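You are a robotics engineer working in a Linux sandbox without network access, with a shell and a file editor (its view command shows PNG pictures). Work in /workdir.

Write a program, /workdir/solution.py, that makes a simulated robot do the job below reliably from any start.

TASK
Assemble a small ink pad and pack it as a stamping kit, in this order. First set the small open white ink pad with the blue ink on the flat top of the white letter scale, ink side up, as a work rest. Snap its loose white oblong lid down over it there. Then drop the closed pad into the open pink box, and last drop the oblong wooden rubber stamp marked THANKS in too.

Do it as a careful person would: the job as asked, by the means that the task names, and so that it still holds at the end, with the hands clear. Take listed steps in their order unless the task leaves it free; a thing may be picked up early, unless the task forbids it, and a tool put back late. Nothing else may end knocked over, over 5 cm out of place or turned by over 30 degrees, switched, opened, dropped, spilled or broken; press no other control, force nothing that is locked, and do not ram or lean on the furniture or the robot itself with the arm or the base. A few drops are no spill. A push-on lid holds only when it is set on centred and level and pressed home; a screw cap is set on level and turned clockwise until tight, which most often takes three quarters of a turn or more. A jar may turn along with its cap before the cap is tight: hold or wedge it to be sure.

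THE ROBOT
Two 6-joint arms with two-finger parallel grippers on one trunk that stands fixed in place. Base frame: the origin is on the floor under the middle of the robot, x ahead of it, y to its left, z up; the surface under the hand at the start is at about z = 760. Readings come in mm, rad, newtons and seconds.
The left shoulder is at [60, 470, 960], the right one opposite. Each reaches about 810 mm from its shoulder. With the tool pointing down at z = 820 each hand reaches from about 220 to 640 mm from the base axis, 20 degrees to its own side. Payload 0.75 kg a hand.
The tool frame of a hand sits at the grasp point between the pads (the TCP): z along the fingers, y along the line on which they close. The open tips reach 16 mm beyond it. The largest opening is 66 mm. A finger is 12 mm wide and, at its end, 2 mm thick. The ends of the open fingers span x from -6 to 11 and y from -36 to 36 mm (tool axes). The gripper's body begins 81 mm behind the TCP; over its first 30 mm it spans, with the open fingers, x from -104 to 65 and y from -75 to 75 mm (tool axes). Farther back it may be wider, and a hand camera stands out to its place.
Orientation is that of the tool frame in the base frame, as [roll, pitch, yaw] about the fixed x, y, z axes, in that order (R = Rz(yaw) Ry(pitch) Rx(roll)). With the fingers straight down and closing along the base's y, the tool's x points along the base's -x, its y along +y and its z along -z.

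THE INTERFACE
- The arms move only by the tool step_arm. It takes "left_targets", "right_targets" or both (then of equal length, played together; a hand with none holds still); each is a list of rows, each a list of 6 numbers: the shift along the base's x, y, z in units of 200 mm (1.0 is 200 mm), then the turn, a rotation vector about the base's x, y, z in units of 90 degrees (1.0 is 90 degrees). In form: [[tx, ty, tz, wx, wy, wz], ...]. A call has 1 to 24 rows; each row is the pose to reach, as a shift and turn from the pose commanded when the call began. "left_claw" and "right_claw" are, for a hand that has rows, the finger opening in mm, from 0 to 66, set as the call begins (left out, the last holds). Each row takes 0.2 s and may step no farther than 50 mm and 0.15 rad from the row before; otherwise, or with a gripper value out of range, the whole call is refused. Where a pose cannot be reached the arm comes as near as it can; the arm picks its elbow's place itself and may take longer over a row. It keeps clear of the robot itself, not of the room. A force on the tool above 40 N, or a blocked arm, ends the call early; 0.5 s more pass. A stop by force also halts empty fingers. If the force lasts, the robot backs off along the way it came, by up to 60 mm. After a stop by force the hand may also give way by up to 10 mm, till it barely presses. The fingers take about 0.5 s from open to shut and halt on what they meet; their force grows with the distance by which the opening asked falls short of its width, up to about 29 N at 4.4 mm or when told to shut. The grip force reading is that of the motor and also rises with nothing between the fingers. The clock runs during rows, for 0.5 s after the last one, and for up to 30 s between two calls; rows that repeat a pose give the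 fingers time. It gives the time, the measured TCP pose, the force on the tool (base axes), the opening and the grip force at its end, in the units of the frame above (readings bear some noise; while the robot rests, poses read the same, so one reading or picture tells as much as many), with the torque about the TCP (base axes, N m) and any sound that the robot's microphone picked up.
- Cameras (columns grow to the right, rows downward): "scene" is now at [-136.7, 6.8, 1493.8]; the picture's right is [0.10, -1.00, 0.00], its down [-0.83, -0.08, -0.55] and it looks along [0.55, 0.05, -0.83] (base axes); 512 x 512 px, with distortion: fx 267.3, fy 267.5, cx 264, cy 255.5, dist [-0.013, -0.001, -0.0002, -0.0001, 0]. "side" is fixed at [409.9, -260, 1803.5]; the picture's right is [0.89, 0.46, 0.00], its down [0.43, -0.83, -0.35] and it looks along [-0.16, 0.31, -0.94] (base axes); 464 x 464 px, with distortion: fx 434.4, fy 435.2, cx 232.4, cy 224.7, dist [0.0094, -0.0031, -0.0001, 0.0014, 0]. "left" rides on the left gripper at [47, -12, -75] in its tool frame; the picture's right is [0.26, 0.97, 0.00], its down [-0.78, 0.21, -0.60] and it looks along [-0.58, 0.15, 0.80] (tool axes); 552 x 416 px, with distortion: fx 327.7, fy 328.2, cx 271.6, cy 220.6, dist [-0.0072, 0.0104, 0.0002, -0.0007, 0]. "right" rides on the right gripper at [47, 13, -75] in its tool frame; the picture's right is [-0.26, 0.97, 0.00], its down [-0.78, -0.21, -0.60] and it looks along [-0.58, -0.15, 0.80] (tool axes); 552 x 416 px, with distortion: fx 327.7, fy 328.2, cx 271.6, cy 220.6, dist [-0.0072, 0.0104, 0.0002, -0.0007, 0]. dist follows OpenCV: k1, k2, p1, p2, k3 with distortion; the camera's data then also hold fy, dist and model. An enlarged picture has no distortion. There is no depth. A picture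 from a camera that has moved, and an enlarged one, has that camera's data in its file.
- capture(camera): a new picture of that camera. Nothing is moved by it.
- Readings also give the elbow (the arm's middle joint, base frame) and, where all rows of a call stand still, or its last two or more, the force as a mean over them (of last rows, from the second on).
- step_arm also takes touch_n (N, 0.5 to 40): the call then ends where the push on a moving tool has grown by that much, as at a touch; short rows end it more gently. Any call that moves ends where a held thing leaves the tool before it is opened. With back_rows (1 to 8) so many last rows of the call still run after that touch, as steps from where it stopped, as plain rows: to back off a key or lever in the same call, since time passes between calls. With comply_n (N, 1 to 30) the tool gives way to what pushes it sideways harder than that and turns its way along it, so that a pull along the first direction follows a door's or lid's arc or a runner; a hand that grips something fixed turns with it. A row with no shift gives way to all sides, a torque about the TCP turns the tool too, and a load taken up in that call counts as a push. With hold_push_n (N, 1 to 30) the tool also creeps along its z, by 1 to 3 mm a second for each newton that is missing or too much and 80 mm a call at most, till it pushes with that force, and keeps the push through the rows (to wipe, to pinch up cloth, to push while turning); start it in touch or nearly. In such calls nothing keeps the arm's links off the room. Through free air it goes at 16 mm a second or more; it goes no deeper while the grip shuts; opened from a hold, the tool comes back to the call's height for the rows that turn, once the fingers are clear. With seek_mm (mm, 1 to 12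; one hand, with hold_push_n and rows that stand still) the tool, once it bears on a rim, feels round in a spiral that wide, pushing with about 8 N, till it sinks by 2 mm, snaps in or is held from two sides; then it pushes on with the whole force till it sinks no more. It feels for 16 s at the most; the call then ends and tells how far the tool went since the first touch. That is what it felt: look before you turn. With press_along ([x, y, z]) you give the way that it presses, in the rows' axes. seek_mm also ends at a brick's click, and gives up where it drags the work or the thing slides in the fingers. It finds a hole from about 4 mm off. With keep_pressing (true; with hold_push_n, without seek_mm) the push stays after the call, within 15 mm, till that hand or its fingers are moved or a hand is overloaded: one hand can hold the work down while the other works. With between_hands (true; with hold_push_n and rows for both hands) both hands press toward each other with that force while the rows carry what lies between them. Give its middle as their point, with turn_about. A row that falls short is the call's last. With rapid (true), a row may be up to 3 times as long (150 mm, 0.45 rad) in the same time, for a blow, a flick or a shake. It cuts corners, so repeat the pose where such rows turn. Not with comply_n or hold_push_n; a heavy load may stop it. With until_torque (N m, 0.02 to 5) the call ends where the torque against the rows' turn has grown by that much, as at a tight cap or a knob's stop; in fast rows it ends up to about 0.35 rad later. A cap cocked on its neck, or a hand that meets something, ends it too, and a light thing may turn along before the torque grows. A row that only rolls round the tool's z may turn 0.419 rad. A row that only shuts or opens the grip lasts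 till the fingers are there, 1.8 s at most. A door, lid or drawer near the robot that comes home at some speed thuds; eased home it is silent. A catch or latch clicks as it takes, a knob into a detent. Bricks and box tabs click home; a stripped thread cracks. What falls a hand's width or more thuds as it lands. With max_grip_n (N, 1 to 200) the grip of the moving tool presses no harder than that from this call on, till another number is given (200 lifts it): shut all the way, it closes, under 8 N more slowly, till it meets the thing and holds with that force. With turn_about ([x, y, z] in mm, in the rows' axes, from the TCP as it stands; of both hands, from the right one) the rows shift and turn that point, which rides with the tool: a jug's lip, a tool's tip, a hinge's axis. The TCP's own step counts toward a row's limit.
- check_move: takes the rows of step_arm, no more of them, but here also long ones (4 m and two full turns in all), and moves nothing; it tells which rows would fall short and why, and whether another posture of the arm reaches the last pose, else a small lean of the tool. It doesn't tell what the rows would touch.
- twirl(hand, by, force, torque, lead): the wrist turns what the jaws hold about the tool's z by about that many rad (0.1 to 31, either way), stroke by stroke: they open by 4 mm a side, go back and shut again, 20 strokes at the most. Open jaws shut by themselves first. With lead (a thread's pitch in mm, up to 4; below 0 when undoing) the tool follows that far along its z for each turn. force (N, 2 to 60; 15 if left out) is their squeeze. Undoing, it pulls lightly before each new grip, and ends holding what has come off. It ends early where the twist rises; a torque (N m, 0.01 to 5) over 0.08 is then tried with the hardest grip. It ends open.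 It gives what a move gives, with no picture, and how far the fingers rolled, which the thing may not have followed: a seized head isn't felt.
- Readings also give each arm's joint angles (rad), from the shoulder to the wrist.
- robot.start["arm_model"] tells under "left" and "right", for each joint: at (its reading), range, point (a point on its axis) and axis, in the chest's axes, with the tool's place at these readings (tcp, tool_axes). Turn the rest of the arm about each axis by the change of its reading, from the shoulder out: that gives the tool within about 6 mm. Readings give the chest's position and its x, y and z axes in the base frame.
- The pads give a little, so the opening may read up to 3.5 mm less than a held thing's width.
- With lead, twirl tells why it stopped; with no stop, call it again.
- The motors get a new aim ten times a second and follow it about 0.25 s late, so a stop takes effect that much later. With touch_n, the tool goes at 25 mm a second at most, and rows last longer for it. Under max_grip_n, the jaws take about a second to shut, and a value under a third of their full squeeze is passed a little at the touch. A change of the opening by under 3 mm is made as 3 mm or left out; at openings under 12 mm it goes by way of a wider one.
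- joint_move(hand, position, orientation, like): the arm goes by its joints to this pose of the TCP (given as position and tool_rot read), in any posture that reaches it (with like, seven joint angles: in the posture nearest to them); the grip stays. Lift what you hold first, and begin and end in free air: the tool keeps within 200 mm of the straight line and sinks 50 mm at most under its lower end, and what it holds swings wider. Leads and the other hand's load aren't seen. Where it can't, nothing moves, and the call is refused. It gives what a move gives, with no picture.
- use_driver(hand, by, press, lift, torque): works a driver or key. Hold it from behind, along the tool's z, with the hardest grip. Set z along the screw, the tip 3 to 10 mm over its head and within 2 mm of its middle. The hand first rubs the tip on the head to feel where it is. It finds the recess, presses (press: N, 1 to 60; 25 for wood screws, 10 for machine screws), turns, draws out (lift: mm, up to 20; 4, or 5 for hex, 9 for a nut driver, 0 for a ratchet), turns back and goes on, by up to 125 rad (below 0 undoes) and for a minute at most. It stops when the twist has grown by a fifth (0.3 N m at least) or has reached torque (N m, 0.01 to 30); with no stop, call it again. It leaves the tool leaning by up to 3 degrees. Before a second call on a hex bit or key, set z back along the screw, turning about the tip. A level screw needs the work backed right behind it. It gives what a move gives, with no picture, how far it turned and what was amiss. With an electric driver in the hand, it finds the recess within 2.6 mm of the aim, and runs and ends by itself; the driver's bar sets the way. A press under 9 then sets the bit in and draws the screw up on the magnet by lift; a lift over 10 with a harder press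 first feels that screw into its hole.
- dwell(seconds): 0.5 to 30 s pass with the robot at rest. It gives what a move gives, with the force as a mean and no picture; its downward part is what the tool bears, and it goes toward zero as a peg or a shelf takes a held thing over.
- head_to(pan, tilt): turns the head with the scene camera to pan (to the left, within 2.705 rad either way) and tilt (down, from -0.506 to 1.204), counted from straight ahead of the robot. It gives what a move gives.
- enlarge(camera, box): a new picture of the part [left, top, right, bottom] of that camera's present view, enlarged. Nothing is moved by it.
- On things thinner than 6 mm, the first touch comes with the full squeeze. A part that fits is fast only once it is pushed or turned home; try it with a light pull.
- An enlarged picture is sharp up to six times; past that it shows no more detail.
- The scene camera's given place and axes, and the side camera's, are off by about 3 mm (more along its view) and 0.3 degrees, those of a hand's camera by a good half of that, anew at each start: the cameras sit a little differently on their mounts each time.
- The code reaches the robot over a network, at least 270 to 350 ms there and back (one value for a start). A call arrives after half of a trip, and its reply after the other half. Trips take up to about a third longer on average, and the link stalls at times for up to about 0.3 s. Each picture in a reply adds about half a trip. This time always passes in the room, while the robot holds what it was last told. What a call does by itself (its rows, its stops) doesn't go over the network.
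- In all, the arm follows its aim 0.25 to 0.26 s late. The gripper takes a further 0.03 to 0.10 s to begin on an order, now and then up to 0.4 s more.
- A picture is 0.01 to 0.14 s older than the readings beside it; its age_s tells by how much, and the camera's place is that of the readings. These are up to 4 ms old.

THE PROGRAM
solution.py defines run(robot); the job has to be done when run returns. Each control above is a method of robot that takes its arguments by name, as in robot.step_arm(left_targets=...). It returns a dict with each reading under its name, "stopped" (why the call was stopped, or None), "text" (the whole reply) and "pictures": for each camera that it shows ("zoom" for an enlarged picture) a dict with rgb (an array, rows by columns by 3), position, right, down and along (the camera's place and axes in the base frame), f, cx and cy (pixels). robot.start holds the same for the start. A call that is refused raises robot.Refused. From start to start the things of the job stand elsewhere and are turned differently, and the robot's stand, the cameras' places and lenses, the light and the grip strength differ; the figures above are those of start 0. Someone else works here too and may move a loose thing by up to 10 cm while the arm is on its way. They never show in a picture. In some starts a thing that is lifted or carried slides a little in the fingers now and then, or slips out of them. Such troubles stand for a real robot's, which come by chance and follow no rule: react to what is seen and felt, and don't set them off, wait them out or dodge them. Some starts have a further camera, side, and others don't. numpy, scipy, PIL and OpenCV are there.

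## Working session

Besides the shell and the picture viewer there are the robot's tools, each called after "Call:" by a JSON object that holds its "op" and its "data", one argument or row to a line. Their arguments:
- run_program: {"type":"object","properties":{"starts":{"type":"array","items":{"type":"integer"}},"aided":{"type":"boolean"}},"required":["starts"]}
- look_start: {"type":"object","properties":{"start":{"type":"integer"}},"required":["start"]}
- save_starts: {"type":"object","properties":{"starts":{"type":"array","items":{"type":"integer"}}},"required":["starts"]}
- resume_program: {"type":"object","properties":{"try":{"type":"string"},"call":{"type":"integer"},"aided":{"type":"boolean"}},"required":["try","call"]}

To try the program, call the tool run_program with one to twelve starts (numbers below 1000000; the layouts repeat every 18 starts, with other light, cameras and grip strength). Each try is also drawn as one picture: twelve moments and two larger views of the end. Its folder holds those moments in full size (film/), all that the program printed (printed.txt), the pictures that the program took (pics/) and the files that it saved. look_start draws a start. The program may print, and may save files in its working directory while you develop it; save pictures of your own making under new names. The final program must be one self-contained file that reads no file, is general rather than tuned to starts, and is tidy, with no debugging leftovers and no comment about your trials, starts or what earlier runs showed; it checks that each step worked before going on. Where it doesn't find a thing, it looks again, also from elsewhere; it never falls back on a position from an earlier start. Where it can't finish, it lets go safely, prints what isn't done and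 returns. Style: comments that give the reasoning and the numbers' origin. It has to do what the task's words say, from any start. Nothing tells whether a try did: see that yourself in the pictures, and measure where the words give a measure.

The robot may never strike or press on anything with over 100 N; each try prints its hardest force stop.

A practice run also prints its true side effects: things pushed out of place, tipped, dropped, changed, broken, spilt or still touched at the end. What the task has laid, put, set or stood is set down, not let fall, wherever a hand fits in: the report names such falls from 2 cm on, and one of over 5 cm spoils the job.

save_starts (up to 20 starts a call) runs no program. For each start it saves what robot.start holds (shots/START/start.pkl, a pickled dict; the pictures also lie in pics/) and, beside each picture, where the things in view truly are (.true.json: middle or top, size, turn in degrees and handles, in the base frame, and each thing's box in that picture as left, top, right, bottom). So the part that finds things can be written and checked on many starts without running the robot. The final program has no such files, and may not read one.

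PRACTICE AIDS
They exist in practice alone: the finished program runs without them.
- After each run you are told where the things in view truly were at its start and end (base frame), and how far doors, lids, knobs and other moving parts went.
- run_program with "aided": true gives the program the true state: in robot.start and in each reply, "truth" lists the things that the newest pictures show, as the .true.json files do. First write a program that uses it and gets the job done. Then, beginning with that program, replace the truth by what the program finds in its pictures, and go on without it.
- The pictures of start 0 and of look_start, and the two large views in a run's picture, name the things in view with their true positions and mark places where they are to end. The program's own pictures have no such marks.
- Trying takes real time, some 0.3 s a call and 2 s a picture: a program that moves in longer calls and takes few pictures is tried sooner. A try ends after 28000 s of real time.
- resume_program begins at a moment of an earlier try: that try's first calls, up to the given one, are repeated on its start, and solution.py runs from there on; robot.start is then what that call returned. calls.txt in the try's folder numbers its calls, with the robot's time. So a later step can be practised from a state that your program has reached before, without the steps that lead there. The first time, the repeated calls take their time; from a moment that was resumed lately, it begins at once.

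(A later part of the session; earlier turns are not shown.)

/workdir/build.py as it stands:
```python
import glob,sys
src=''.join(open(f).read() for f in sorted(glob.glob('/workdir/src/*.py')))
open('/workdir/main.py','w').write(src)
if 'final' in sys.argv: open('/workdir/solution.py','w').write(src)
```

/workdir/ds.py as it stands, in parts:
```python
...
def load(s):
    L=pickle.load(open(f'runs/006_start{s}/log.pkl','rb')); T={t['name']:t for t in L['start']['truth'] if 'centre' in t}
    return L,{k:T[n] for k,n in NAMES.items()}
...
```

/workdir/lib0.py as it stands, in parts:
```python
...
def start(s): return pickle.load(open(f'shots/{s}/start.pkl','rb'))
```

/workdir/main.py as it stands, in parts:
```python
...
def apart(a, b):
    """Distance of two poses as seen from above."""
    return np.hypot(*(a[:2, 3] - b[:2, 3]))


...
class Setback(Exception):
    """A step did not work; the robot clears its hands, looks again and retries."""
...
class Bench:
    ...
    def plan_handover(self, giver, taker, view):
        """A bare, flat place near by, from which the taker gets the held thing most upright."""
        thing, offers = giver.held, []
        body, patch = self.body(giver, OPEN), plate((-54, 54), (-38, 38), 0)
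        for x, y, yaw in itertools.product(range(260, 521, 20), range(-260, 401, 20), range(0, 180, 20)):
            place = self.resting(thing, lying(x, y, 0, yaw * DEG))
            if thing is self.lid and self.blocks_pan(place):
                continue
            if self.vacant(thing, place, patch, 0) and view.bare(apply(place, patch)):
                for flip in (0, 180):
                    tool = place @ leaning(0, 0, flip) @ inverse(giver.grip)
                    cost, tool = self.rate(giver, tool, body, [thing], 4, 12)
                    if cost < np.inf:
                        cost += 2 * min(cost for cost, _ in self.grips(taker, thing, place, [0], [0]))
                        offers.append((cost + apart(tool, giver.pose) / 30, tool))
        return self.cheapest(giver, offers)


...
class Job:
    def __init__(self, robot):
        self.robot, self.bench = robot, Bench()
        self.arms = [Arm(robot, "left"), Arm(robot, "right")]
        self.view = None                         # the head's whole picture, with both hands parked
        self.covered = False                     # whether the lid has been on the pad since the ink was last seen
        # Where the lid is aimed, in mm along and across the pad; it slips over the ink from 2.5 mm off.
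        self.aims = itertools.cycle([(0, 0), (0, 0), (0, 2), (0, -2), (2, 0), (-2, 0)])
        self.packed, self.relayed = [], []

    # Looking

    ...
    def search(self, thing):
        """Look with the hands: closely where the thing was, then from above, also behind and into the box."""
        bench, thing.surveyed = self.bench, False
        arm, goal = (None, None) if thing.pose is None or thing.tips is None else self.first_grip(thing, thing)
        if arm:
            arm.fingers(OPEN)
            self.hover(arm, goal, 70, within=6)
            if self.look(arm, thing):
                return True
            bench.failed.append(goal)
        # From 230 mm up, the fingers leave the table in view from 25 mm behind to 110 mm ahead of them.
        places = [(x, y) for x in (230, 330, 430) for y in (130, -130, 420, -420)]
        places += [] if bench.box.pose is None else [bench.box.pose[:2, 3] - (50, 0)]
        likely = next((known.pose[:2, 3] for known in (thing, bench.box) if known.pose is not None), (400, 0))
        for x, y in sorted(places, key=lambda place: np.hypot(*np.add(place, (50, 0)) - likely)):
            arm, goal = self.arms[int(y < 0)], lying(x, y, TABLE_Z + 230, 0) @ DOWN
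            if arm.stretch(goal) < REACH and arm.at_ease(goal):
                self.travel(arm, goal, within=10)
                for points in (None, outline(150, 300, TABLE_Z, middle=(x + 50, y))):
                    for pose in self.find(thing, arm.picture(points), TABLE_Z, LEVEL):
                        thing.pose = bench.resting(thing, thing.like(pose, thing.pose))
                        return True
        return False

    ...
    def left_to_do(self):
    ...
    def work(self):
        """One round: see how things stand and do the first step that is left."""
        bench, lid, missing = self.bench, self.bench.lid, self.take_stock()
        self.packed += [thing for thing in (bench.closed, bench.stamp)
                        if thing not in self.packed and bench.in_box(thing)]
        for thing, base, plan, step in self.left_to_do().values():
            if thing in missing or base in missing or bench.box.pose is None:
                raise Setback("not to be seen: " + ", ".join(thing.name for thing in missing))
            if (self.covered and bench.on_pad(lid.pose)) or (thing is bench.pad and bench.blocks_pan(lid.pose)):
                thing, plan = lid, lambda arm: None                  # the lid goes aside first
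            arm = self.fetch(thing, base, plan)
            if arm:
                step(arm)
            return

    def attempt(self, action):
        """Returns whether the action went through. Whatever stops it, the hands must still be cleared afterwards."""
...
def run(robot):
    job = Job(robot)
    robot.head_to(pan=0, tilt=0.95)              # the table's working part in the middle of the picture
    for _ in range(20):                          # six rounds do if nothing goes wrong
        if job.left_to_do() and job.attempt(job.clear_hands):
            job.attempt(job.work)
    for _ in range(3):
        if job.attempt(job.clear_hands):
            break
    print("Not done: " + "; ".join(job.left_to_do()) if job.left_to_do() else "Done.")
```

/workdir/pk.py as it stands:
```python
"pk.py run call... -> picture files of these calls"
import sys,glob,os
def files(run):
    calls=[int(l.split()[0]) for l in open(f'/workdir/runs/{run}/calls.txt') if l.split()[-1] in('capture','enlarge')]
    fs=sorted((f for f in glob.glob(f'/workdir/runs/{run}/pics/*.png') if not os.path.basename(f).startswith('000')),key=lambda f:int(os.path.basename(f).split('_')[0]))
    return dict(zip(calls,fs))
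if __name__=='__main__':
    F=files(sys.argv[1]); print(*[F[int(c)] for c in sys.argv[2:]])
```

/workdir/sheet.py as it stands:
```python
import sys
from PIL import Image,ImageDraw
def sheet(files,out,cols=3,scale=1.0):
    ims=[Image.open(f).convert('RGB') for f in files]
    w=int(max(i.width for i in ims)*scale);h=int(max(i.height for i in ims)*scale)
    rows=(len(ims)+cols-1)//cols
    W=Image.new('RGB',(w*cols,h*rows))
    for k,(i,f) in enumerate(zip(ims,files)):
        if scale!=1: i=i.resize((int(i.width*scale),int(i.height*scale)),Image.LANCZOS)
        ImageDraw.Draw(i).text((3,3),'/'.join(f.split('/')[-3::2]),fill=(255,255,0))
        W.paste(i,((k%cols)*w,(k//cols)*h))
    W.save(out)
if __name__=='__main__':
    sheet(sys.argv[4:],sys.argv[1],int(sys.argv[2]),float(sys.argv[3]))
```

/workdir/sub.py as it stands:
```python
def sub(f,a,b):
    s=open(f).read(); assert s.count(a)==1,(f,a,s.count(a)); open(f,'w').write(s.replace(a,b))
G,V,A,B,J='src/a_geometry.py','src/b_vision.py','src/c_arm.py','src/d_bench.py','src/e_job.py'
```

View /workdir/pics/a.png

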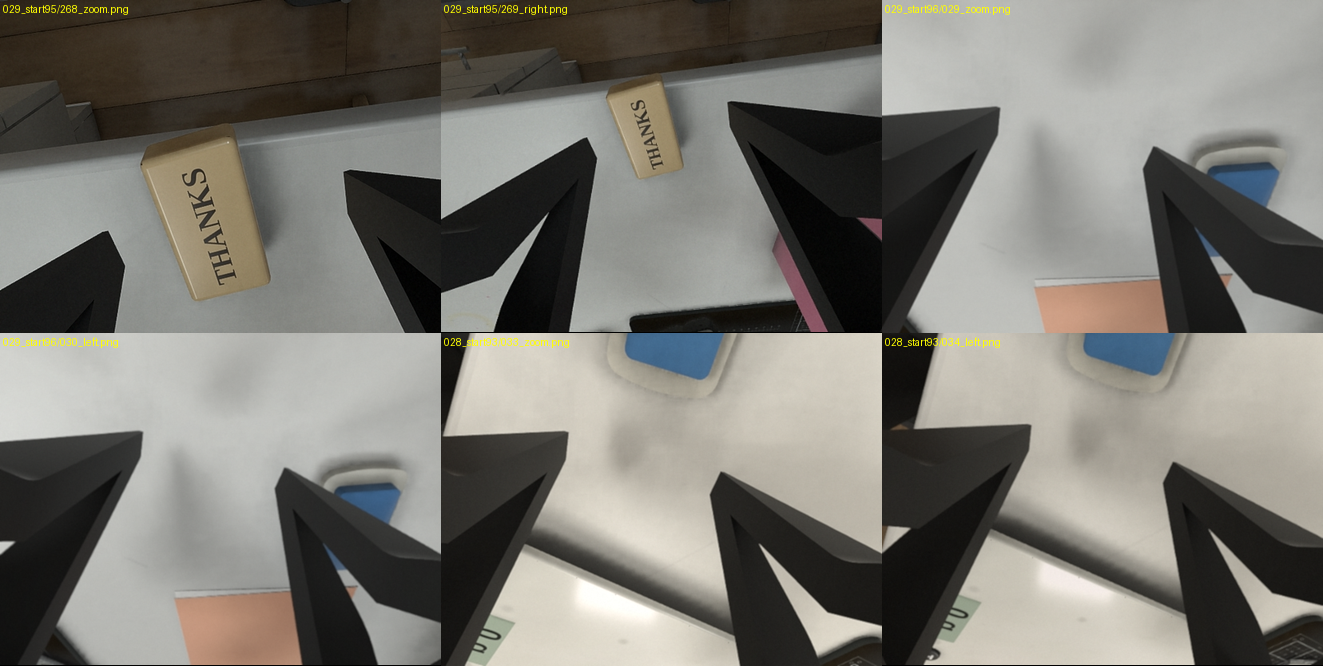

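```bash
cd /workdir; export OMP_NUM_THREADS=1; python3 - <<'E'
from sub import *
sub(B,'''        """A bare, flat place near by, from which the taker gets the held thing most upright."""''','''        """A bare, flat place near by and off the table's edge, from which the taker gets the thing most upright."""''')
sub(B,'offers.append((cost + apart(tool, giver.pose) / 30, tool))','offers.append((cost + apart(tool, giver.pose) / 30 + max(0, 360 - x) / 2, tool))')
sub(J,'''        self.packed, self.relayed = [], []
''','''        self.packed, self.relayed = [], []
        self.misses = 0                          # rounds in a row in which a thing that is due did not show
''')
sub(J,'places = [(x, y) for x in (230, 330, 430) for y in (130, -130, 420, -420)]','places = [(x + 33 * self.misses, y) for x in (230, 330, 430) for y in (130, -130, 420, -420)]')
sub(J,'''                raise Setback("not to be seen: " + ", ".join(thing.name for thing in missing))
''','''                self.misses += 1
                raise Setback("not to be seen: " + ", ".join(thing.name for thing in missing))
            self.misses = 0
''')
sub(J,'if job.left_to_do() and job.attempt(job.clear_hands):','if job.left_to_do() and job.misses < 4 and job.attempt(job.clear_hands):')
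E
python3 build.py; awk 'length>120' main.py; python3 t7.py
```

```text
0 lid l[ 0 -0 3] p-8 r4 s558 | relay [280  0] s523 p0 r-0 s521 | pad r[ 0 20 31] p-0 r-15 s502 | stamp r[ -0 -19 31] p0 r15 s495 4s
1 lid l[0 0 3] p-24 r0 s533 | relay [380 320] p0 r-0 s356 | relay [360 20] s544 p8 r-0 s550 | pad r[-20 -1 32] p15 r-2 s483 | stamp r[23 -0 31] p-15 r0 s524 10s
2 lid l[0 0 3] p-24 r0 s533 | relay [380 320] p0 r-0 s356 | relay [320 20] s523 p-8 r0 s530 | pad r[20 -1 32] p-15 r-2 s486 | stamp r[-23  0 31] p15 r-0 s526 8s
3 lid l[0 0 3] p-32 r0 s547 | relay [360 320] p0 r-0 s338 | relay [360 20] s544 p-16 r0 s523 | pad r[ 1 -20 38] p-6 r15 s486 | stamp r[ 0 23 31] p0 r-15 s548 9s
4 lid l[0 0 3] p-32 r0 s560 | relay [360 260] ] p0 r0 s370 | relay [320 -20] s556 p0 r-0 s523 | pad r[ 0 20 31] p-0 r-15 s469 | stamp r[ -0 -19 31] p0 r15 s423 12s
5 lid l[ 8 -0 5] p-8 r8 s553 | relay [360 320] ] p0 r0 s340 | pad l[-20 -1 44] p14 r-20 s534 | stamp r[23 -0 31] p-15 r0 s523 6s
6 lid l[0 0 3] p-24 r0 s533 | relay [360 320] p0 r-0 s338 | pad l[ 1 -20 44] p20 r14 s553 | stamp r[ 0 23 31] p0 r-15 s479 6s
7 lid l[0 0 3] p-8 r0 s533 | pad l[20 0 37] p-19 r0 s555 | stamp r[-19  0 31] p15 r-0 s531 1s
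8 lid l[0 0 3] p-24 r0 s533 | relay [360 320] p0 r-0 s338 | pad l[20 0 31] p-15 r0 s559 | stamp r[-19  0 31] p15 r-0 s461 6s
9 lid l[8 0 3] p-16 r0 s556 | relay [440 320] ] p0 r0 s412 | pad l[-20 -1 44] p14 r-20 s536 | stamp r[23 0 31] p-15 r0 s502 6s
10 lid l[0 0 3] p-24 r0 s533 | relay [360 320] p0 r-0 s338 | pad l[-1 20 39] p-10 r-15 s557 | stamp r[ 0 -23 31] p0 r15 s480 6s
11 lid l[ 0 -0 7] p-8 r8 s548 | relay [280 20] s505 p-8 r-0 s516 | pad r[ 1 20 32] p2 r-15 s502 | stamp r[ 0 -23 31] p0 r15 s520 3s
12 lid l[0 0 3] p-40 r0 s549 | relay [360 260] ] p0 r0 s370 | relay [320 -20] s556 ] p0 r0 s523 | pad r[ 0 20 31] p0 r-15 s477 | stamp r[ 0 -19 31] p0 r15 s458 12s
13 lid l[-0 0 3] p-16 r0 s551 | pad l[-20 -1 39] p15 r-10 s548 | stamp r[23 0 31] p-15 r0 s496 1s
14 lid l[16 0 3] p-32 r0 s557 | relay [360 340] ] p0 r0 s330 | pad l[20 -0 31] p-15 r0 s545 | stamp r[-23 -0 31] p15 r-0 s551 6s
15 lid l[0 0 3] p-32 r0 s547 | relay [360 320] p0 r-0 s338 | relay [320 20] s523 ] p0 r0 s558 | pad r[20 0 31] p-15 r0 s488 | stamp r[-19 -0 31] p15 r-0 s445 9s
16 lid l[0 0 3] p-24 r0 s533 | relay [400 320] p0 r-0 s374 | pad l[ 0 -20 31] p0 r15 s562 | stamp r[-0 19 31] p0 r-15 s457 6s
17 lid l[0 0 3] p-24 r0 s533 | relay [360 320] p0 r-0 s338 | relay [360 20] s541 p16 r0 s522 | pad r[ 1 20 38] p-6 r-15 s423 | stamp r[ 0 -23 31] p0 r15 s398 9s
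```

```bash
cd /workdir; export OMP_NUM_THREADS=1; sed -i 's|max(0, 360 - x) / 2, tool|max(0, 360 - x) / 4, tool|' src/d_bench.py; python3 build.py; python3 t7.py 1 2 3 4 11 12 15 17; mv drops.json drops_old.json
```

```text
1 lid l[0 0 3] p-24 r0 s533 | relay [380 320] p0 r-0 s356 | relay [280  0] s523 p0 r-0 s522 | pad r[-20 -0 31] p15 r-0 s477 | stamp r[23 -0 31] p-15 r0 s524 10s
2 lid l[0 0 3] p-24 r0 s533 | relay [380 320] p0 r-0 s356 | relay [280  0] s523 ] p0 r0 s522 | pad r[20 0 31] p-15 r0 s480 | stamp r[-23  0 31] p15 r-0 s526 9s
3 lid l[0 0 3] p-32 r0 s547 | relay [360 320] p0 r-0 s338 | relay [320 20] s523 p-8 r0 s530 | pad r[ 1 -20 32] p2 r15 s508 | stamp r[ 0 23 31] p0 r-15 s548 9s
4 lid l[0 0 3] p-32 r0 s560 | relay [360 260] ] p0 r0 s370 | relay [320 -20] s556 p0 r-0 s523 | pad r[ 0 20 31] p-0 r-15 s469 | stamp r[ -0 -19 31] p0 r15 s423 12s
11 lid l[ 0 -0 7] p-8 r8 s548 | relay [280 20] s505 p-8 r-0 s516 | pad r[ 1 20 32] p2 r-15 s502 | stamp r[ 0 -23 31] p0 r15 s520 3s
12 lid l[0 0 3] p-40 r0 s549 | relay [360 260] ] p0 r0 s370 | relay [320 -20] s556 ] p0 r0 s523 | pad r[ 0 20 31] p0 r-15 s477 | stamp r[ 0 -19 31] p0 r15 s458 12s
15 lid l[0 0 3] p-32 r0 s547 | relay [360 320] p0 r-0 s338 | relay [320 20] s523 ] p0 r0 s558 | pad r[20 0 31] p-15 r0 s488 | stamp r[-19 -0 31] p15 r-0 s445 9s
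17 lid l[0 0 3] p-24 r0 s533 | relay [360 320] p0 r-0 s338 | relay [300 20] s513 p-8 r0 s520 | pad r[ 1 20 32] p2 r-15 s445 | stamp r[ 0 -23 31] p0 r15 s398 9s
```

```bash
cd /workdir; export OMP_NUM_THREADS=1; sed -i 's|max(0, 360 - x) / 4, tool|max(0, 320 - x) / 2, tool|' src/d_bench.py; python3 build.py final; python3 t7.py 1 2 3 4 17 | cut -c1-150; timeout 400 python3 fuzz.py 6 8 0.1 2>&1 | tail -8; python3 -m pyflakes solution.py 2>&1 | head; cp -r src src_v4
```

```text
1 lid l[0 0 3] p-24 r0 s533 | relay [380 320] p0 r-0 s356 | relay [320 20] s523 p8 r-0 s530 | pad r[-20 -1 32] p15 r-2 s483 | stamp r[23 -0 31] p-15 r
2 lid l[0 0 3] p-24 r0 s533 | relay [380 320] p0 r-0 s356 | relay [320 20] s523 p-8 r0 s530 | pad r[20 -1 32] p-15 r-2 s486 | stamp r[-23  0 31] p15 r
3 lid l[0 0 3] p-32 r0 s547 | relay [320 20] ] p0 r0 s523 | relay [320 20] s523 p-8 r0 s530 | pad r[ 1 -20 32] p2 r15 s508 | stamp r[ 0 23 31] p0 r-15
4 lid l[0 0 3] p-32 r0 s560 | relay [360 260] ] p0 r0 s370 | relay [320 -20] s556 p0 r-0 s523 | pad r[ 0 20 31] p-0 r-15 s469 | stamp r[ -0 -19 31] p0
17 lid l[0 0 3] p-24 r0 s533 | relay [320 20] p0 r-0 s523 | relay [320 20] s523 p-8 r-0 s534 | pad r[ 1 20 32] p2 r-15 s445 | stamp r[ 0 -23 31] p0 r1
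6 ok Done. bugs 0 2 11s 
7 ok Done. bugs 0 2 5s 
8 ok Done. bugs 0 2 10s 
9 ok Done. bugs 0 2 11s 
10 ok Done. bugs 0 2 10s 
11 ok Done. bugs 0 2 8s 
12 ok Done. bugs 0 2 18s 
13 ok Done. bugs 0 4 6s 
python3.13: No module named pyflakes
```

Call:
{"op": "run_program", "data": {
  "starts": [200,201,202,203,204,205]
}}

```text
start 200: the program ran to its end; ended at 504 s after 247 calls; force stops 0; side effects: none; picture: runs/030_start200/film.png
truly, at the start (base frame, mm): blue dye ink pad middle [271.0, 340.0, 767.0], turned 51.0 degrees; letter scale pan top [388.0, 170.0, 778.0], turned -90.0 degrees; gift box top [407.0, -111.0, 764.0], turned 93.0 degrees; wooden stamp middle [316.0, -297.0, 772.0], turned -44.0 degrees; gift box middle [407.0, -111.0, 808.0], turned 93.0 degrees; letter scale middle [370.0, 170.0, 769.0], turned -90.0 degrees; letter scale tare button middle [284.0, 115.0, 779.0], slid to -0.0 (shut 0.0, open 2.0); blue dye pad lid middle [460.0, 40.0, 766.0], turned -90.0 degrees; pink dye pad lid middle [589.0, -207.0, 778.0], turned -66.0 degrees; pink dye ink pad middle [589.0, -207.0, 773.0], turned -66.0 degrees; coral dye pad lid middle [606.0, -244.0, 778.0], turned -66.0 degrees; orange card flap middle [635.0, -75.0, 768.0], turned to -0.0 degrees (shut 0.0, open 178.0); coral dye ink pad middle [606.0, -244.0, 773.0], turned -66.0 degrees; yellow blending tool middle [560.0, -355.0, 796.0], turned -90.0 degrees; leaf folder flap middle [657.0, 239.0, 769.0], turned to -0.0 degrees (shut 0.0, open 178.0); leaf embossing folder middle [657.0, 239.0, 767.0], turned -59.0 degrees
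truly, at the end (base frame, mm): blue dye ink pad middle [286.0, -67.0, 767.0], turned 120.0 degrees; letter scale pan top [388.0, 170.0, 778.0], turned -90.0 degrees; gift box top [407.0, -111.0, 764.0], turned 93.0 degrees; wooden stamp middle [431.0, -112.0, 776.0], turned -87.0 degrees; yellow blending tool middle [560.0, -355.0, 796.0], turned -90.0 degrees; letter scale middle [370.0, 170.0, 769.0], turned -90.0 degrees; clear top plate middle [382.0, 672.0, 761.0], turned -92.0 degrees; letter scale tare button middle [284.0, 115.0, 779.0], slid to -0.0 (shut 0.0, open 2.0); gift box middle [407.0, -111.0, 808.0], turned 93.0 degrees; blue dye pad lid middle [390.0, -110.0, 770.0], turned -176.0 degrees; peach card blank front middle [610.0, 465.0, 764.0], turned to 2.4 degrees (shut 0.0, open 178.0); peach card blank middle [610.0, 465.0, 760.0], turned -92.0 degrees; pink blending tool middle [630.0, -355.0, 796.0], turned -90.0 degrees
truly, parts that move: letter scale tare button slides from 0 (shut) to 2 (open) mm: -0 at the start, -0 to -0 on the way, -0 at the end; orange card flap turns from 0 (shut) to 178 (open) degrees: -0 at the start, -0 to -0 on the way, -0 at the end; leaf folder flap turns from 0 (shut) to 178 (open) degrees: -0 at the start, -0 to -0 on the way, -0 at the end; flower folder flap turns from 0 (shut) to 178 (open) degrees: -0 at the start, -0 to -0 on the way, -0 at the end; peach card blank front turns from 0 (shut) to 178 (open) degrees: 2.4 at the start, 2.4 to 2.4 on the way, 2.4 at the end; dragonfly greeting card front turns from 0 (shut) to 178 (open) degrees: -0 at the start, -0 to -0 on the way, -0 at the end
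Setback: the left hand stopped in row 8 (left hand): the held thing left the tool; the commanded pose is now the measured one
Done.

start 201: the program ran to its end; ended at 462 s after 226 calls; force stops 0; side effects: none; picture: runs/030_start201/film.png
truly, at the start (base frame, mm): blue dye ink pad middle [352.0, 318.0, 767.0], turned 19.0 degrees; letter scale pan top [438.0, 170.0, 778.0], turned -90.0 degrees; gift box top [446.0, -120.0, 764.0], turned 85.0 degrees; wooden stamp middle [377.0, -333.0, 772.0], turned -110.0 degrees; letter scale tare button middle [334.0, 115.0, 779.0], slid to -0.0 (shut 0.0, open 2.0); gift box middle [446.0, -120.0, 808.0], turned 85.0 degrees; letter scale middle [420.0, 170.0, 769.0], turned -90.0 degrees; blue dye pad lid middle [510.0, 40.0, 766.0], turned -90.0 degrees; pink dye pad lid middle [639.0, -207.0, 778.0], turned -66.0 degrees; pink dye ink pad middle [639.0, -207.0, 773.0], turned -66.0 degrees; coral dye pad lid middle [656.0, -244.0, 778.0], turned -66.0 degrees; yellow blending tool middle [610.0, -355.0, 796.0], turned -90.0 degrees; coral dye ink pad middle [656.0, -244.0, 773.0], turned -66.0 degrees
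truly, at the end (base frame, mm): blue dye ink pad middle [462.0, -125.0, 771.0], turned -8.0 degrees; letter scale pan top [438.0, 170.0, 778.0], turned -90.0 degrees; gift box top [446.0, -120.0, 764.0], turned 85.0 degrees; wooden stamp middle [423.0, -118.0, 776.0], turned -98.0 degrees; letter scale middle [420.0, 170.0, 769.0], turned -90.0 degrees; letter scale tare button middle [334.0, 115.0, 779.0], slid to -0.0 (shut 0.0, open 2.0); clear top plate middle [432.0, 672.0, 761.0], turned -92.0 degrees; yellow blending tool middle [610.0, -355.0, 796.0], turned -90.0 degrees; gift box middle [446.0, -120.0, 808.0], turned 85.0 degrees; blue dye pad lid middle [462.0, -125.0, 776.0], turned 171.0 degrees
truly, parts that move: letter scale tare button slides from 0 (shut) to 2 (open) mm: -0 at the start, -0 to -0 on the way, -0 at the end; peach card blank front turns from 0 (shut) to 178 (open) degrees: 2.4 at the start, 2.4 to 2.4 on the way, 2.4 at the end; leaf folder flap turns from 0 (shut) to 178 (open) degrees: -0 at the start, -0 to -0 on the way, -0 at the end; flower folder flap turns from 0 (shut) to 178 (open) degrees: -0 at the start, -0 to -0 on the way, -0 at the end; dragonfly greeting card front turns from 0 (shut) to 178 (open) degrees: -0 at the start, -0 to -0 on the way, -0 at the end; orange card flap turns from 0 (shut) to 178 (open) degrees: -0 at the start, -0 to -0 on the way, -0 at the end
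Done.

start 202: the program ran to its end; ended at 462 s after 214 calls; force stops 0; side effects: none; picture: runs/030_start202/film.png
truly, at the start (base frame, mm): blue dye ink pad middle [426.0, 312.0, 767.0], turned -49.0 degrees; letter scale pan top [388.0, 120.0, 778.0], turned -90.0 degrees; gift box top [420.0, -216.0, 764.0], turned 75.0 degrees; wooden stamp middle [445.0, -427.0, 772.0], turned 87.0 degrees; letter scale middle [370.0, 120.0, 769.0], turned -90.0 degrees; gift box middle [420.0, -216.0, 808.0], turned 75.0 degrees; letter scale tare button middle [284.0, 65.0, 779.0], slid to -0.0 (shut 0.0, open 2.0); blue dye pad lid middle [460.0, -10.0, 766.0], turned -90.0 degrees; pink dye pad lid middle [589.0, -257.0, 778.0], turned -66.0 degrees; pink dye ink pad middle [589.0, -257.0, 773.0], turned -66.0 degrees; coral dye pad lid middle [606.0, -294.0, 778.0], turned -66.0 degrees; coral dye ink pad middle [606.0, -294.0, 773.0], turned -66.0 degrees; orange card flap middle [635.0, -125.0, 768.0], turned to -0.0 degrees (shut 0.0, open 178.0); leaf folder flap middle [657.0, 189.0, 769.0], turned to -0.0 degrees (shut 0.0, open 178.0); yellow blending tool middle [560.0, -405.0, 796.0], turned -90.0 degrees; leaf embossing folder middle [657.0, 189.0, 767.0], turned -59.0 degrees
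truly, at the end (base frame, mm): blue dye ink pad middle [439.0, -223.0, 771.0], turned -15.0 degrees; letter scale pan top [388.0, 120.0, 778.0], turned -90.0 degrees; gift box top [420.0, -216.0, 764.0], turned 75.0 degrees; wooden stamp middle [402.0, -209.0, 776.0], turned 75.0 degrees; gift box middle [420.0, -216.0, 808.0], turned 75.0 degrees; clear top plate middle [382.0, 622.0, 761.0], turned -92.0 degrees; blue dye pad lid middle [439.0, -223.0, 776.0], turned -15.0 degrees; yellow blending tool middle [560.0, -405.0, 796.0], turned -90.0 degrees; letter scale middle [370.0, 120.0, 769.0], turned -90.0 degrees; pink blending tool middle [630.0, -405.0, 796.0], turned -90.0 degrees; peach card blank front middle [610.0, 415.0, 764.0], turned to 2.4 degrees (shut 0.0, open 178.0); peach card blank middle [610.0, 415.0, 760.0], turned -92.0 degrees; coral dye pad lid middle [606.0, -294.0, 778.0], turned -66.0 degrees; pink dye pad lid middle [589.0, -257.0, 778.0], turned -66.0 degrees; coral dye ink pad middle [606.0, -294.0, 773.0], turned -66.0 degrees; pink dye ink pad middle [589.0, -257.0, 773.0], turned -66.0 degrees
truly, parts that move: letter scale tare button slides from 0 (shut) to 2 (open) mm: -0 at the start, -0 to -0 on the way, -0 at the end; orange card flap turns from 0 (shut) to 178 (open) degrees: -0 at the start, -0 to -0 on the way, -0 at the end; leaf folder flap turns from 0 (shut) to 178 (open) degrees: -0 at the start, -0 to -0 on the way, -0 at the end; peach card blank front turns from 0 (shut) to 178 (open) degrees: 2.4 at the start, 2.4 to 2.4 on the way, 2.4 at the end; flower folder flap turns from 0 (shut) to 178 (open) degrees: -0 at the start, -0 to -0 on the way, -0 at the end; top paper chest drawer slides from 0 (shut)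 to 495 (open) mm: 0 at the start, 0 to 0 on the way, 0 at the end; dragonfly greeting card front turns from 0 (shut) to 178 (open) degrees: -0 at the start, -0 to -0 on the way, -0 at the end; punch lever turns from 0 (shut) to 15 (open) degrees: -0 at the start, -0 to -0 on the way, -0 at the end
Done.

start 203: the program ran to its end; ended at 382 s after 197 calls; force stops 0; side effects: none; picture: runs/030_start203/film.png
truly, at the start (base frame, mm): blue dye ink pad middle [378.0, 326.0, 767.0], turned 90.0 degrees; letter scale pan top [388.0, 170.0, 778.0], turned -90.0 degrees; gift box top [353.0, -64.0, 764.0], turned 175.0 degrees; wooden stamp middle [254.0, -243.0, 772.0], turned -172.0 degrees; gift box middle [353.0, -64.0, 808.0], turned 175.0 degrees; letter scale tare button middle [284.0, 115.0, 779.0], slid to -0.0 (shut 0.0, open 2.0); letter scale middle [370.0, 170.0, 769.0], turned -90.0 degrees; blue dye pad lid middle [460.0, 40.0, 766.0], turned -90.0 degrees; pink dye pad lid middle [589.0, -207.0, 778.0], turned -66.0 degrees; pink dye ink pad middle [589.0, -207.0, 773.0], turned -66.0 degrees; coral dye pad lid middle [606.0, -244.0, 778.0], turned -66.0 degrees; orange card flap middle [635.0, -75.0, 768.0], turned to -0.0 degrees (shut 0.0, open 178.0); coral dye ink pad middle [606.0, -244.0, 773.0], turned -66.0 degrees; yellow blending tool middle [560.0, -355.0, 796.0], turned -90.0 degrees; orange greeting card middle [677.0, -88.0, 767.0], turned -111.0 degrees
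truly, at the end (base frame, mm): blue dye ink pad middle [375.0, -53.0, 771.0], turned -6.0 degrees; letter scale pan top [388.0, 170.0, 778.0], turned -90.0 degrees; gift box top [353.0, -64.0, 764.0], turned 175.0 degrees; wooden stamp middle [331.0, -60.0, 776.0], turned -94.0 degrees; letter scale middle [370.0, 170.0, 769.0], turned -90.0 degrees; yellow blending tool middle [560.0, -355.0, 796.0], turned -90.0 degrees; clear top plate middle [382.0, 672.0, 761.0], turned -92.0 degrees; letter scale tare button middle [284.0, 115.0, 779.0], slid to -0.0 (shut 0.0, open 2.0); peach card blank front middle [610.0, 465.0, 764.0], turned to 2.4 degrees (shut 0.0, open 178.0); peach card blank middle [610.0, 465.0, 760.0], turned -92.0 degrees; pink blending tool middle [630.0, -355.0, 796.0], turned -90.0 degrees; gift box middle [353.0, -64.0, 808.0], turned 175.0 degrees
truly, parts that move: letter scale tare button slides from 0 (shut) to 2 (open) mm: -0 at the start, -0 to -0 on the way, -0 at the end; orange card flap turns from 0 (shut) to 178 (open) degrees: -0 at the start, -0 to -0 on the way, -0 at the end; peach card blank front turns from 0 (shut) to 178 (open) degrees: 2.4 at the start, 2.4 to 2.4 on the way, 2.4 at the end; leaf folder flap turns from 0 (shut) to 178 (open) degrees: -0 at the start, -0 to -0 on the way, -0 at the end; flower folder flap turns from 0 (shut) to 178 (open) degrees: -0 at the start, -0 to -0 on the way, -0 at the end; dragonfly greeting card front turns from 0 (shut) to 178 (open) degrees: -0 at the start, -0 to -0 on the way, -0 at the end
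Done.

start 204: the program ran to its end; ended at 370 s after 192 calls; force stops 0; side effects: none; picture: runs/030_start204/film.png
truly, at the start (base frame, mm): blue dye ink pad middle [413.0, 441.0, 767.0], turned -110.0 degrees; letter scale pan top [388.0, 170.0, 778.0], turned -90.0 degrees; gift box top [328.0, -99.0, 764.0], turned 82.0 degrees; wooden stamp middle [346.0, -316.0, 772.0], turned -121.0 degrees; gift box middle [328.0, -99.0, 808.0], turned 82.0 degrees; letter scale tare button middle [284.0, 115.0, 779.0], slid to -0.0 (shut 0.0, open 2.0); letter scale middle [370.0, 170.0, 769.0], turned -90.0 degrees; blue dye pad lid middle [460.0, 40.0, 766.0], turned -90.0 degrees; pink dye pad lid middle [589.0, -207.0, 778.0], turned -66.0 degrees; pink dye ink pad middle [589.0, -207.0, 773.0], turned -66.0 degrees; coral dye pad lid middle [606.0, -244.0, 778.0], turned -66.0 degrees; coral dye ink pad middle [606.0, -244.0, 773.0], turned -66.0 degrees; yellow blending tool middle [560.0, -355.0, 796.0], turned -90.0 degrees; orange card flap middle [635.0, -75.0, 768.0], turned to -0.0 degrees (shut 0.0, open 178.0); orange greeting card middle [677.0, -88.0, 767.0], turned -111.0 degrees; leaf folder flap middle [657.0, 239.0, 769.0], turned to -0.0 degrees (shut 0.0, open 178.0)
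truly, at the end (base frame, mm): blue dye ink pad middle [310.0, -99.0, 771.0], turned 176.0 degrees; letter scale pan top [388.0, 170.0, 778.0], turned -90.0 degrees; gift box top [328.0, -99.0, 764.0], turned 82.0 degrees; wooden stamp middle [352.0, -105.0, 776.0], turned -97.0 degrees; letter scale middle [370.0, 170.0, 769.0], turned -90.0 degrees; yellow blending tool middle [560.0, -355.0, 796.0], turned -90.0 degrees; clear top plate middle [382.0, 672.0, 761.0], turned -92.0 degrees; letter scale tare button middle [284.0, 115.0, 779.0], slid to -0.0 (shut 0.0, open 2.0); gift box middle [328.0, -99.0, 808.0], turned 82.0 degrees; blue dye pad lid middle [310.0, -99.0, 776.0], turned 176.0 degrees; peach card blank front middle [610.0, 465.0, 764.0], turned to 2.4 degrees (shut 0.0, open 178.0); peach card blank middle [610.0, 465.0, 760.0], turned -92.0 degrees; pink blending tool middle [630.0, -355.0, 796.0], turned -90.0 degrees
truly, parts that move: letter scale tare button slides from 0 (shut) to 2 (open) mm: -0 at the start, -0 to -0 on the way, -0 at the end; orange card flap turns from 0 (shut) to 178 (open) degrees: -0 at the start, -0 to -0 on the way, -0 at the end; leaf folder flap turns from 0 (shut) to 178 (open) degrees: -0 at the start, -0 to -0 on the way, -0 at the end; peach card blank front turns from 0 (shut) to 178 (open) degrees: 2.4 at the start, 2.4 to 2.4 on the way, 2.4 at the end; top paper chest drawer slides from 0 (shut) to 495 (open) mm: 0 at the start, 0 to 0 on the way, 0 at the end; flower folder flap turns from 0 (shut) to 178 (open) degrees: -0 at the start, -0 to -0 on the way, -0 at the end; second paper chest drawer slides from 0 (shut) to 495 (open) mm: 0 at the start, 0 to 0 on the way, 0 at the end; dragonfly greeting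 card front turns from 0 (shut) to 178 (open) degrees: -0 at the start, -0 to -0 on the way, -0 at the end
Done.

start 205: the program ran to its end; ended at 350 s after 180 calls; force stops 0; side effects: none; picture: runs/030_start205/film.png
truly, at the start (base frame, mm): blue dye ink pad middle [362.0, 439.0, 767.0], turned 171.0 degrees; letter scale pan top [388.0, 220.0, 778.0], turned -90.0 degrees; gift box top [376.0, -42.0, 764.0], turned -47.0 degrees; wooden stamp middle [336.0, -317.0, 772.0], turned -28.0 degrees; letter scale middle [370.0, 220.0, 769.0], turned -90.0 degrees; gift box middle [376.0, -42.0, 808.0], turned -47.0 degrees; letter scale tare button middle [284.0, 165.0, 779.0], slid to -0.0 (shut 0.0, open 2.0); blue dye pad lid middle [460.0, 90.0, 766.0], turned -90.0 degrees; leaf folder flap middle [657.0, 289.0, 769.0], turned to -0.0 degrees (shut 0.0, open 178.0); pink dye pad lid middle [589.0, -157.0, 778.0], turned -66.0 degrees; leaf embossing folder middle [657.0, 289.0, 767.0], turned -59.0 degrees; pink dye ink pad middle [589.0, -157.0, 773.0], turned -66.0 degrees
truly, at the end (base frame, mm): blue dye ink pad middle [390.0, -58.0, 771.0], turned 133.0 degrees; letter scale pan top [388.0, 220.0, 778.0], turned -90.0 degrees; gift box top [376.0, -42.0, 764.0], turned -47.0 degrees; wooden stamp middle [359.0, -27.0, 776.0], turned 44.0 degrees; letter scale middle [370.0, 220.0, 769.0], turned -90.0 degrees; letter scale tare button middle [284.0, 165.0, 779.0], slid to -0.0 (shut 0.0, open 2.0); yellow blending tool middle [560.0, -305.0, 796.0], turned -90.0 degrees; clear top plate middle [382.0, 722.0, 761.0], turned -92.0 degrees; blue cleaning cloth middle [358.0, -742.0, 761.0], its own corners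 [[251.0, -645.0, 761.0], [259.0, -843.0, 761.0], [458.0, -835.0, 761.0], [450.0, -638.0, 761.0]], 100% lying open; cream card panel middle [595.0, -535.0, 760.0], turned -87.0 degrees; peach card blank front middle [610.0, 515.0, 764.0], turned to 2.4 degrees (shut 0.0, open 178.0); peach card blank middle [610.0, 515.0, 760.0], turned -92.0 degrees; pink blending tool middle [630.0, -305.0, 796.0], turned -90.0 degrees
truly, parts that move: letter scale tare button slides from 0 (shut) to 2 (open) mm: -0 at the start, -0 to -0 on the way, -0 at the end; leaf folder flap turns from 0 (shut) to 178 (open) degrees: -0 at the start, -0 to -0 on the way, -0 at the end; peach card blank front turns from 0 (shut) to 178 (open) degrees: 2.4 at the start, 2.4 to 2.4 on the way, 2.4 at the end; flower folder flap turns from 0 (shut) to 178 (open) degrees: -0 at the start, -0 to -0 on the way, -0 at the end; top paper chest drawer slides from 0 (shut) to 495 (open) mm: 0 at the start, 0 to 0 on the way, 0 at the end; dragonfly greeting card front turns from 0 (shut) to 178 (open) degrees: -0 at the start, -0 to -0 on the way, -0 at the end; orange card flap turns from 0 (shut) to 178 (open) degrees: -0 at the start, -0 to -0 on the way, -0 at the end; top tool chest drawer slides from 0 (shut) to 495 (open) mm: 0 at the start, 0 to 0 on the way, 0 at the end
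Setback: the ink pad is not where it was
Done.
```

```bash
cd /workdir; python3 - <<'E'
import pk,json
F=pk.files('030_start200')
T={int(l.split()[0]):l.split()[1] for l in open('runs/030_start200/calls.txt')}
print(' '.join(f"{c}:{T[c][:-2]}s:{'H' if json.load(open(f[:-4]+'.json')).get('position',[0,0,0])[2]>1300 else 'h'}" for c,f in F.items() if c>85))
E
```

```text
87:169s:H 90:176s:h 91:178s:h 93:181s:h 101:193s:h 102:195s:h 103:195s:h 105:198s:h 113:218s:H 114:218s:H 115:219s:H 116:220s:H 117:220s:H 118:221s:H 119:221s:H 120:222s:H 124:234s:h 126:237s:h 138:267s:H 139:267s:H 140:268s:H 141:269s:H 142:269s:H 143:270s:H 144:270s:H 145:271s:H 149:284s:h 154:290s:h 160:306s:h 168:329s:H 169:329s:H 170:330s:H 171:331s:H 172:331s:H 173:332s:H 174:332s:H 175:333s:H 180:350s:h 181:351s:h 186:357s:h 194:375s:H 195:375s:H 196:376s:h 197:376s:h 206:395s:h 211:412s:H 212:413s:H 213:414s:H 214:414s:H 218:428s:h 220:431s:h 228:451s:H 229:452s:h 230:452s:h 242:483s:h
```

View /workdir/runs/030_start200/film.png

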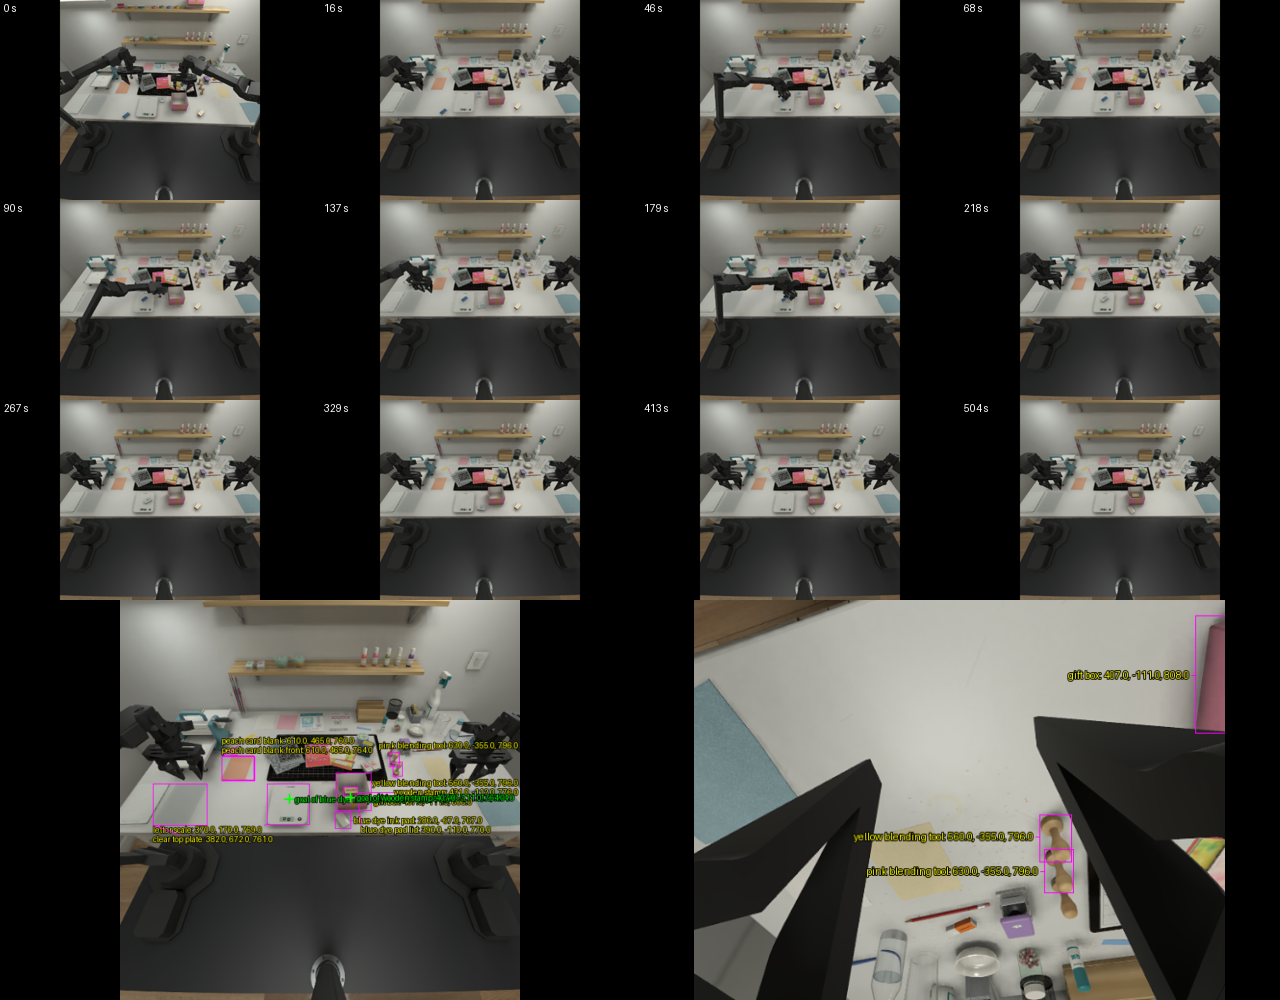

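```bash
cd /workdir; python3 sheet.py pics/a.png 4 0.62 $(python3 pk.py 030_start200 126 143 144 154 160 174 181 186 194 195 197 206); sed -n '186,197p' runs/030_start200/calls.txt
```

```text
186 357.9 s enlarge
187 359.6 s step_arm
188 360.8 s step_arm
189 362.0 s step_arm
190 363.2 s step_arm
191 365.9 s step_arm
192 372.1 s step_arm
193 374.8 s step_arm
194 375.1 s enlarge
195 375.9 s enlarge
196 376.4 s enlarge
197 376.9 s enlarge
```

View /workdir/pics/a.png

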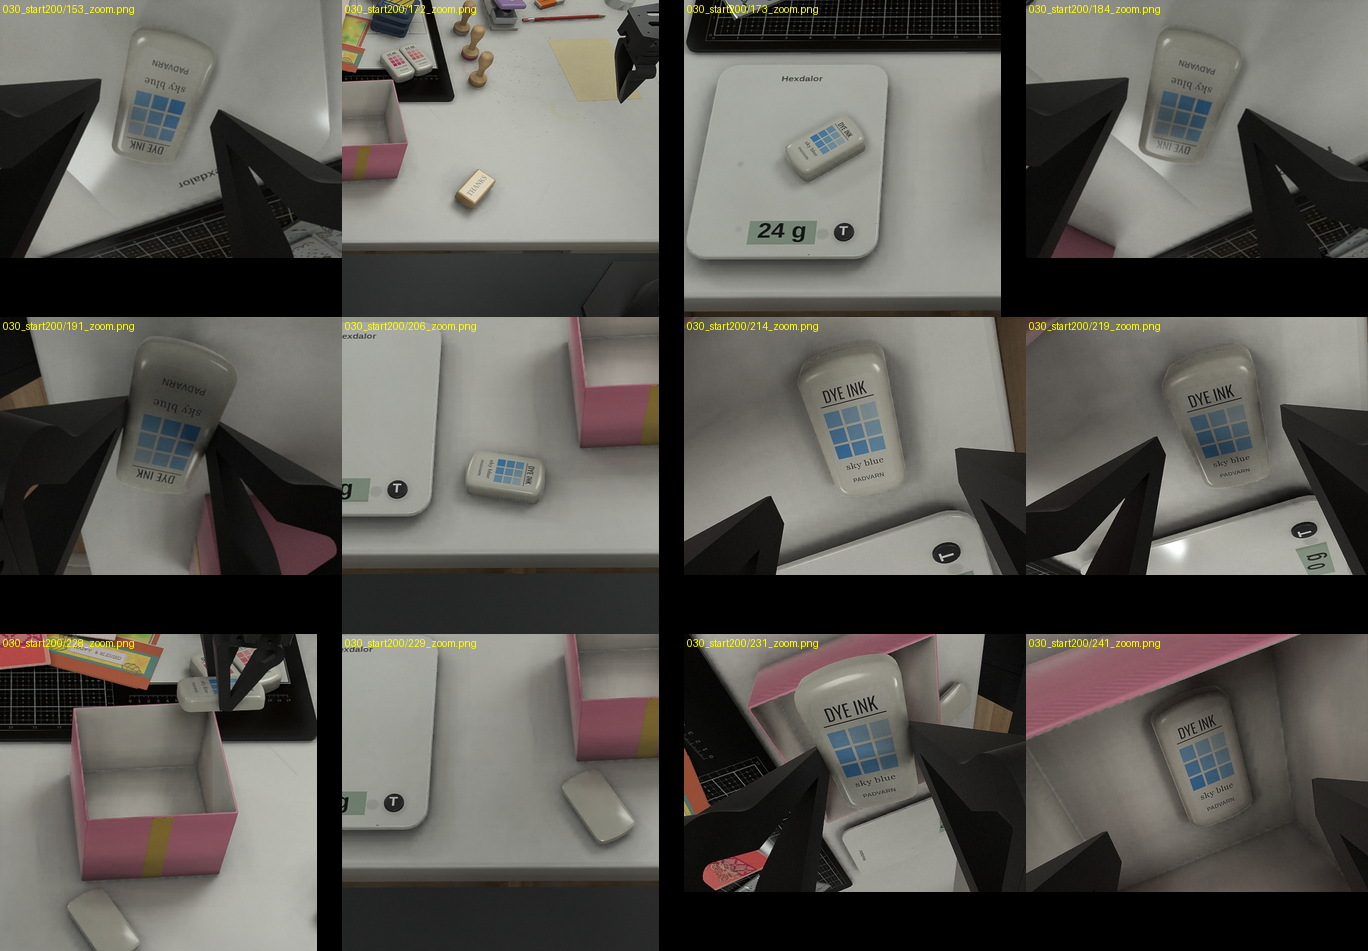

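```bash
cd /workdir; cat > solution.py <<'E'
def run(robot):
    print([l for l in robot.start['text'].split('\n') if l.startswith(('right','heard','stop')) or 'sound' in l])
    for cam in ('right','scene'):
        o=robot.capture(camera=cam)
        print([(t['name'][-3:],t['centre'],t['yaw'],t['tilt']) for t in o['truth'] if 'centre' in t and 'blue dye' in t['name']])
E
```

```text
(no output)
```

Call:
{"op": "resume_program", "data": {
  "try": "030_start200",
  "call": 191,
  "aided": true
}}

```text
start 200: the program ran to its end; ended at 367 s after 2 calls; force stops 0; side effects: dye blue is still touched; dye blue/cap is still touched; picture: runs/031_start200/film.png
truly, at the start (base frame, mm): blue dye ink pad middle [271.0, 340.0, 767.0], turned 51.0 degrees; letter scale pan top [388.0, 170.0, 778.0], turned -90.0 degrees; gift box top [407.0, -111.0, 764.0], turned 93.0 degrees; wooden stamp middle [316.0, -297.0, 772.0], turned -44.0 degrees; gift box middle [407.0, -111.0, 808.0], turned 93.0 degrees; letter scale middle [370.0, 170.0, 769.0], turned -90.0 degrees; letter scale tare button middle [284.0, 115.0, 779.0], slid to -0.0 (shut 0.0, open 2.0); blue dye pad lid middle [460.0, 40.0, 766.0], turned -90.0 degrees; pink dye pad lid middle [589.0, -207.0, 778.0], turned -66.0 degrees; pink dye ink pad middle [589.0, -207.0, 773.0], turned -66.0 degrees; coral dye pad lid middle [606.0, -244.0, 778.0], turned -66.0 degrees; orange card flap middle [635.0, -75.0, 768.0], turned to -0.0 degrees (shut 0.0, open 178.0); coral dye ink pad middle [606.0, -244.0, 773.0], turned -66.0 degrees; yellow blending tool middle [560.0, -355.0, 796.0], turned -90.0 degrees; leaf folder flap middle [657.0, 239.0, 769.0], turned to -0.0 degrees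 (shut 0.0, open 178.0); leaf embossing folder middle [657.0, 239.0, 767.0], turned -59.0 degrees
truly, at the end (base frame, mm): blue dye ink pad middle [302.0, 20.0, 767.0], turned -10.0 degrees; letter scale pan top [388.0, 170.0, 778.0], turned -90.0 degrees; gift box top [407.0, -111.0, 764.0], turned 93.0 degrees; wooden stamp middle [316.0, -297.0, 772.0], turned -44.0 degrees; blue dye pad lid middle [302.0, 20.0, 772.0], turned 170.0 degrees; letter scale tare button middle [284.0, 115.0, 779.0], slid to -0.0 (shut 0.0, open 2.0); letter scale middle [370.0, 170.0, 769.0], turned -90.0 degrees; gift box middle [407.0, -111.0, 808.0], turned 93.0 degrees; orange card flap middle [635.0, -75.0, 768.0], turned to -0.0 degrees (shut 0.0, open 178.0); pink dye pad lid middle [589.0, -207.0, 778.0], turned -66.0 degrees; orange greeting card middle [677.0, -88.0, 767.0], turned -111.0 degrees; clear top plate middle [382.0, 672.0, 761.0], turned -92.0 degrees; glass craft mat middle [695.0, -3.0, 763.0], turned -90.0 degrees; dragonfly greeting card front middle [696.0, 49.0, 771.0], turned to -0.0 degrees (shut 0.0, open 178.0); dragonfly greeting card middle [696.0, 49.0, 769.0], turned -85.0 degrees; coral dye pad lid middle [606.0, -244.0, 778.0], turned -66.0 degrees
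truly, parts that move: letter scale tare button slides from 0 (shut) to 2 (open) mm: -0 at the start, -0 to -0 on the way, -0 at the end; orange card flap turns from 0 (shut) to 178 (open) degrees: -0 at the start, -0 to -0 on the way, -0 at the end; leaf folder flap turns from 0 (shut) to 178 (open) degrees: -0 at the start, -0 to -0 on the way, -0 at the end; flower folder flap turns from 0 (shut) to 178 (open) degrees: -0 at the start, -0 to -0 on the way, -0 at the end; peach card blank front turns from 0 (shut) to 178 (open) degrees: 2.4 at the start, 2.4 to 2.4 on the way, 2.4 at the end; dragonfly greeting card front turns from 0 (shut) to 178 (open) degrees: -0 at the start, -0 to -0 on the way, -0 at the end
['right_position: [305.3, 12.7, 779.6]', 'right_tool_rot: [3.117, 0.096, -1.77]', 'right_wrist_force: [-3.6, -5.8, 3.9]', 'right_mean force: [-6.0, -10.08, 3.79]', 'right_wrist_torque: [-0.17, 0.04, -0.03]', 'right_gripper_width: 38.8', 'right_finger_force: 9.7', 'right_joint angles: [1.082, 0.822, 0.0, 1.243, 0.059, 0.993, -0.323]', 'right_elbow: [181.8, -239.9, 1121.1]', "right joints allow a turn about the tool's z of: [3.316, -2.618]"]
[('pad', [302.0, 20.0, 767.0], -10.0, 0), ('lid', [302.0, 20.0, 772.0], 170.0, 0)]
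[('pad', [302.0, 20.0, 767.0], -10.0, 0), ('lid', [302.0, 20.0, 772.0], 170.0, 0)]
```

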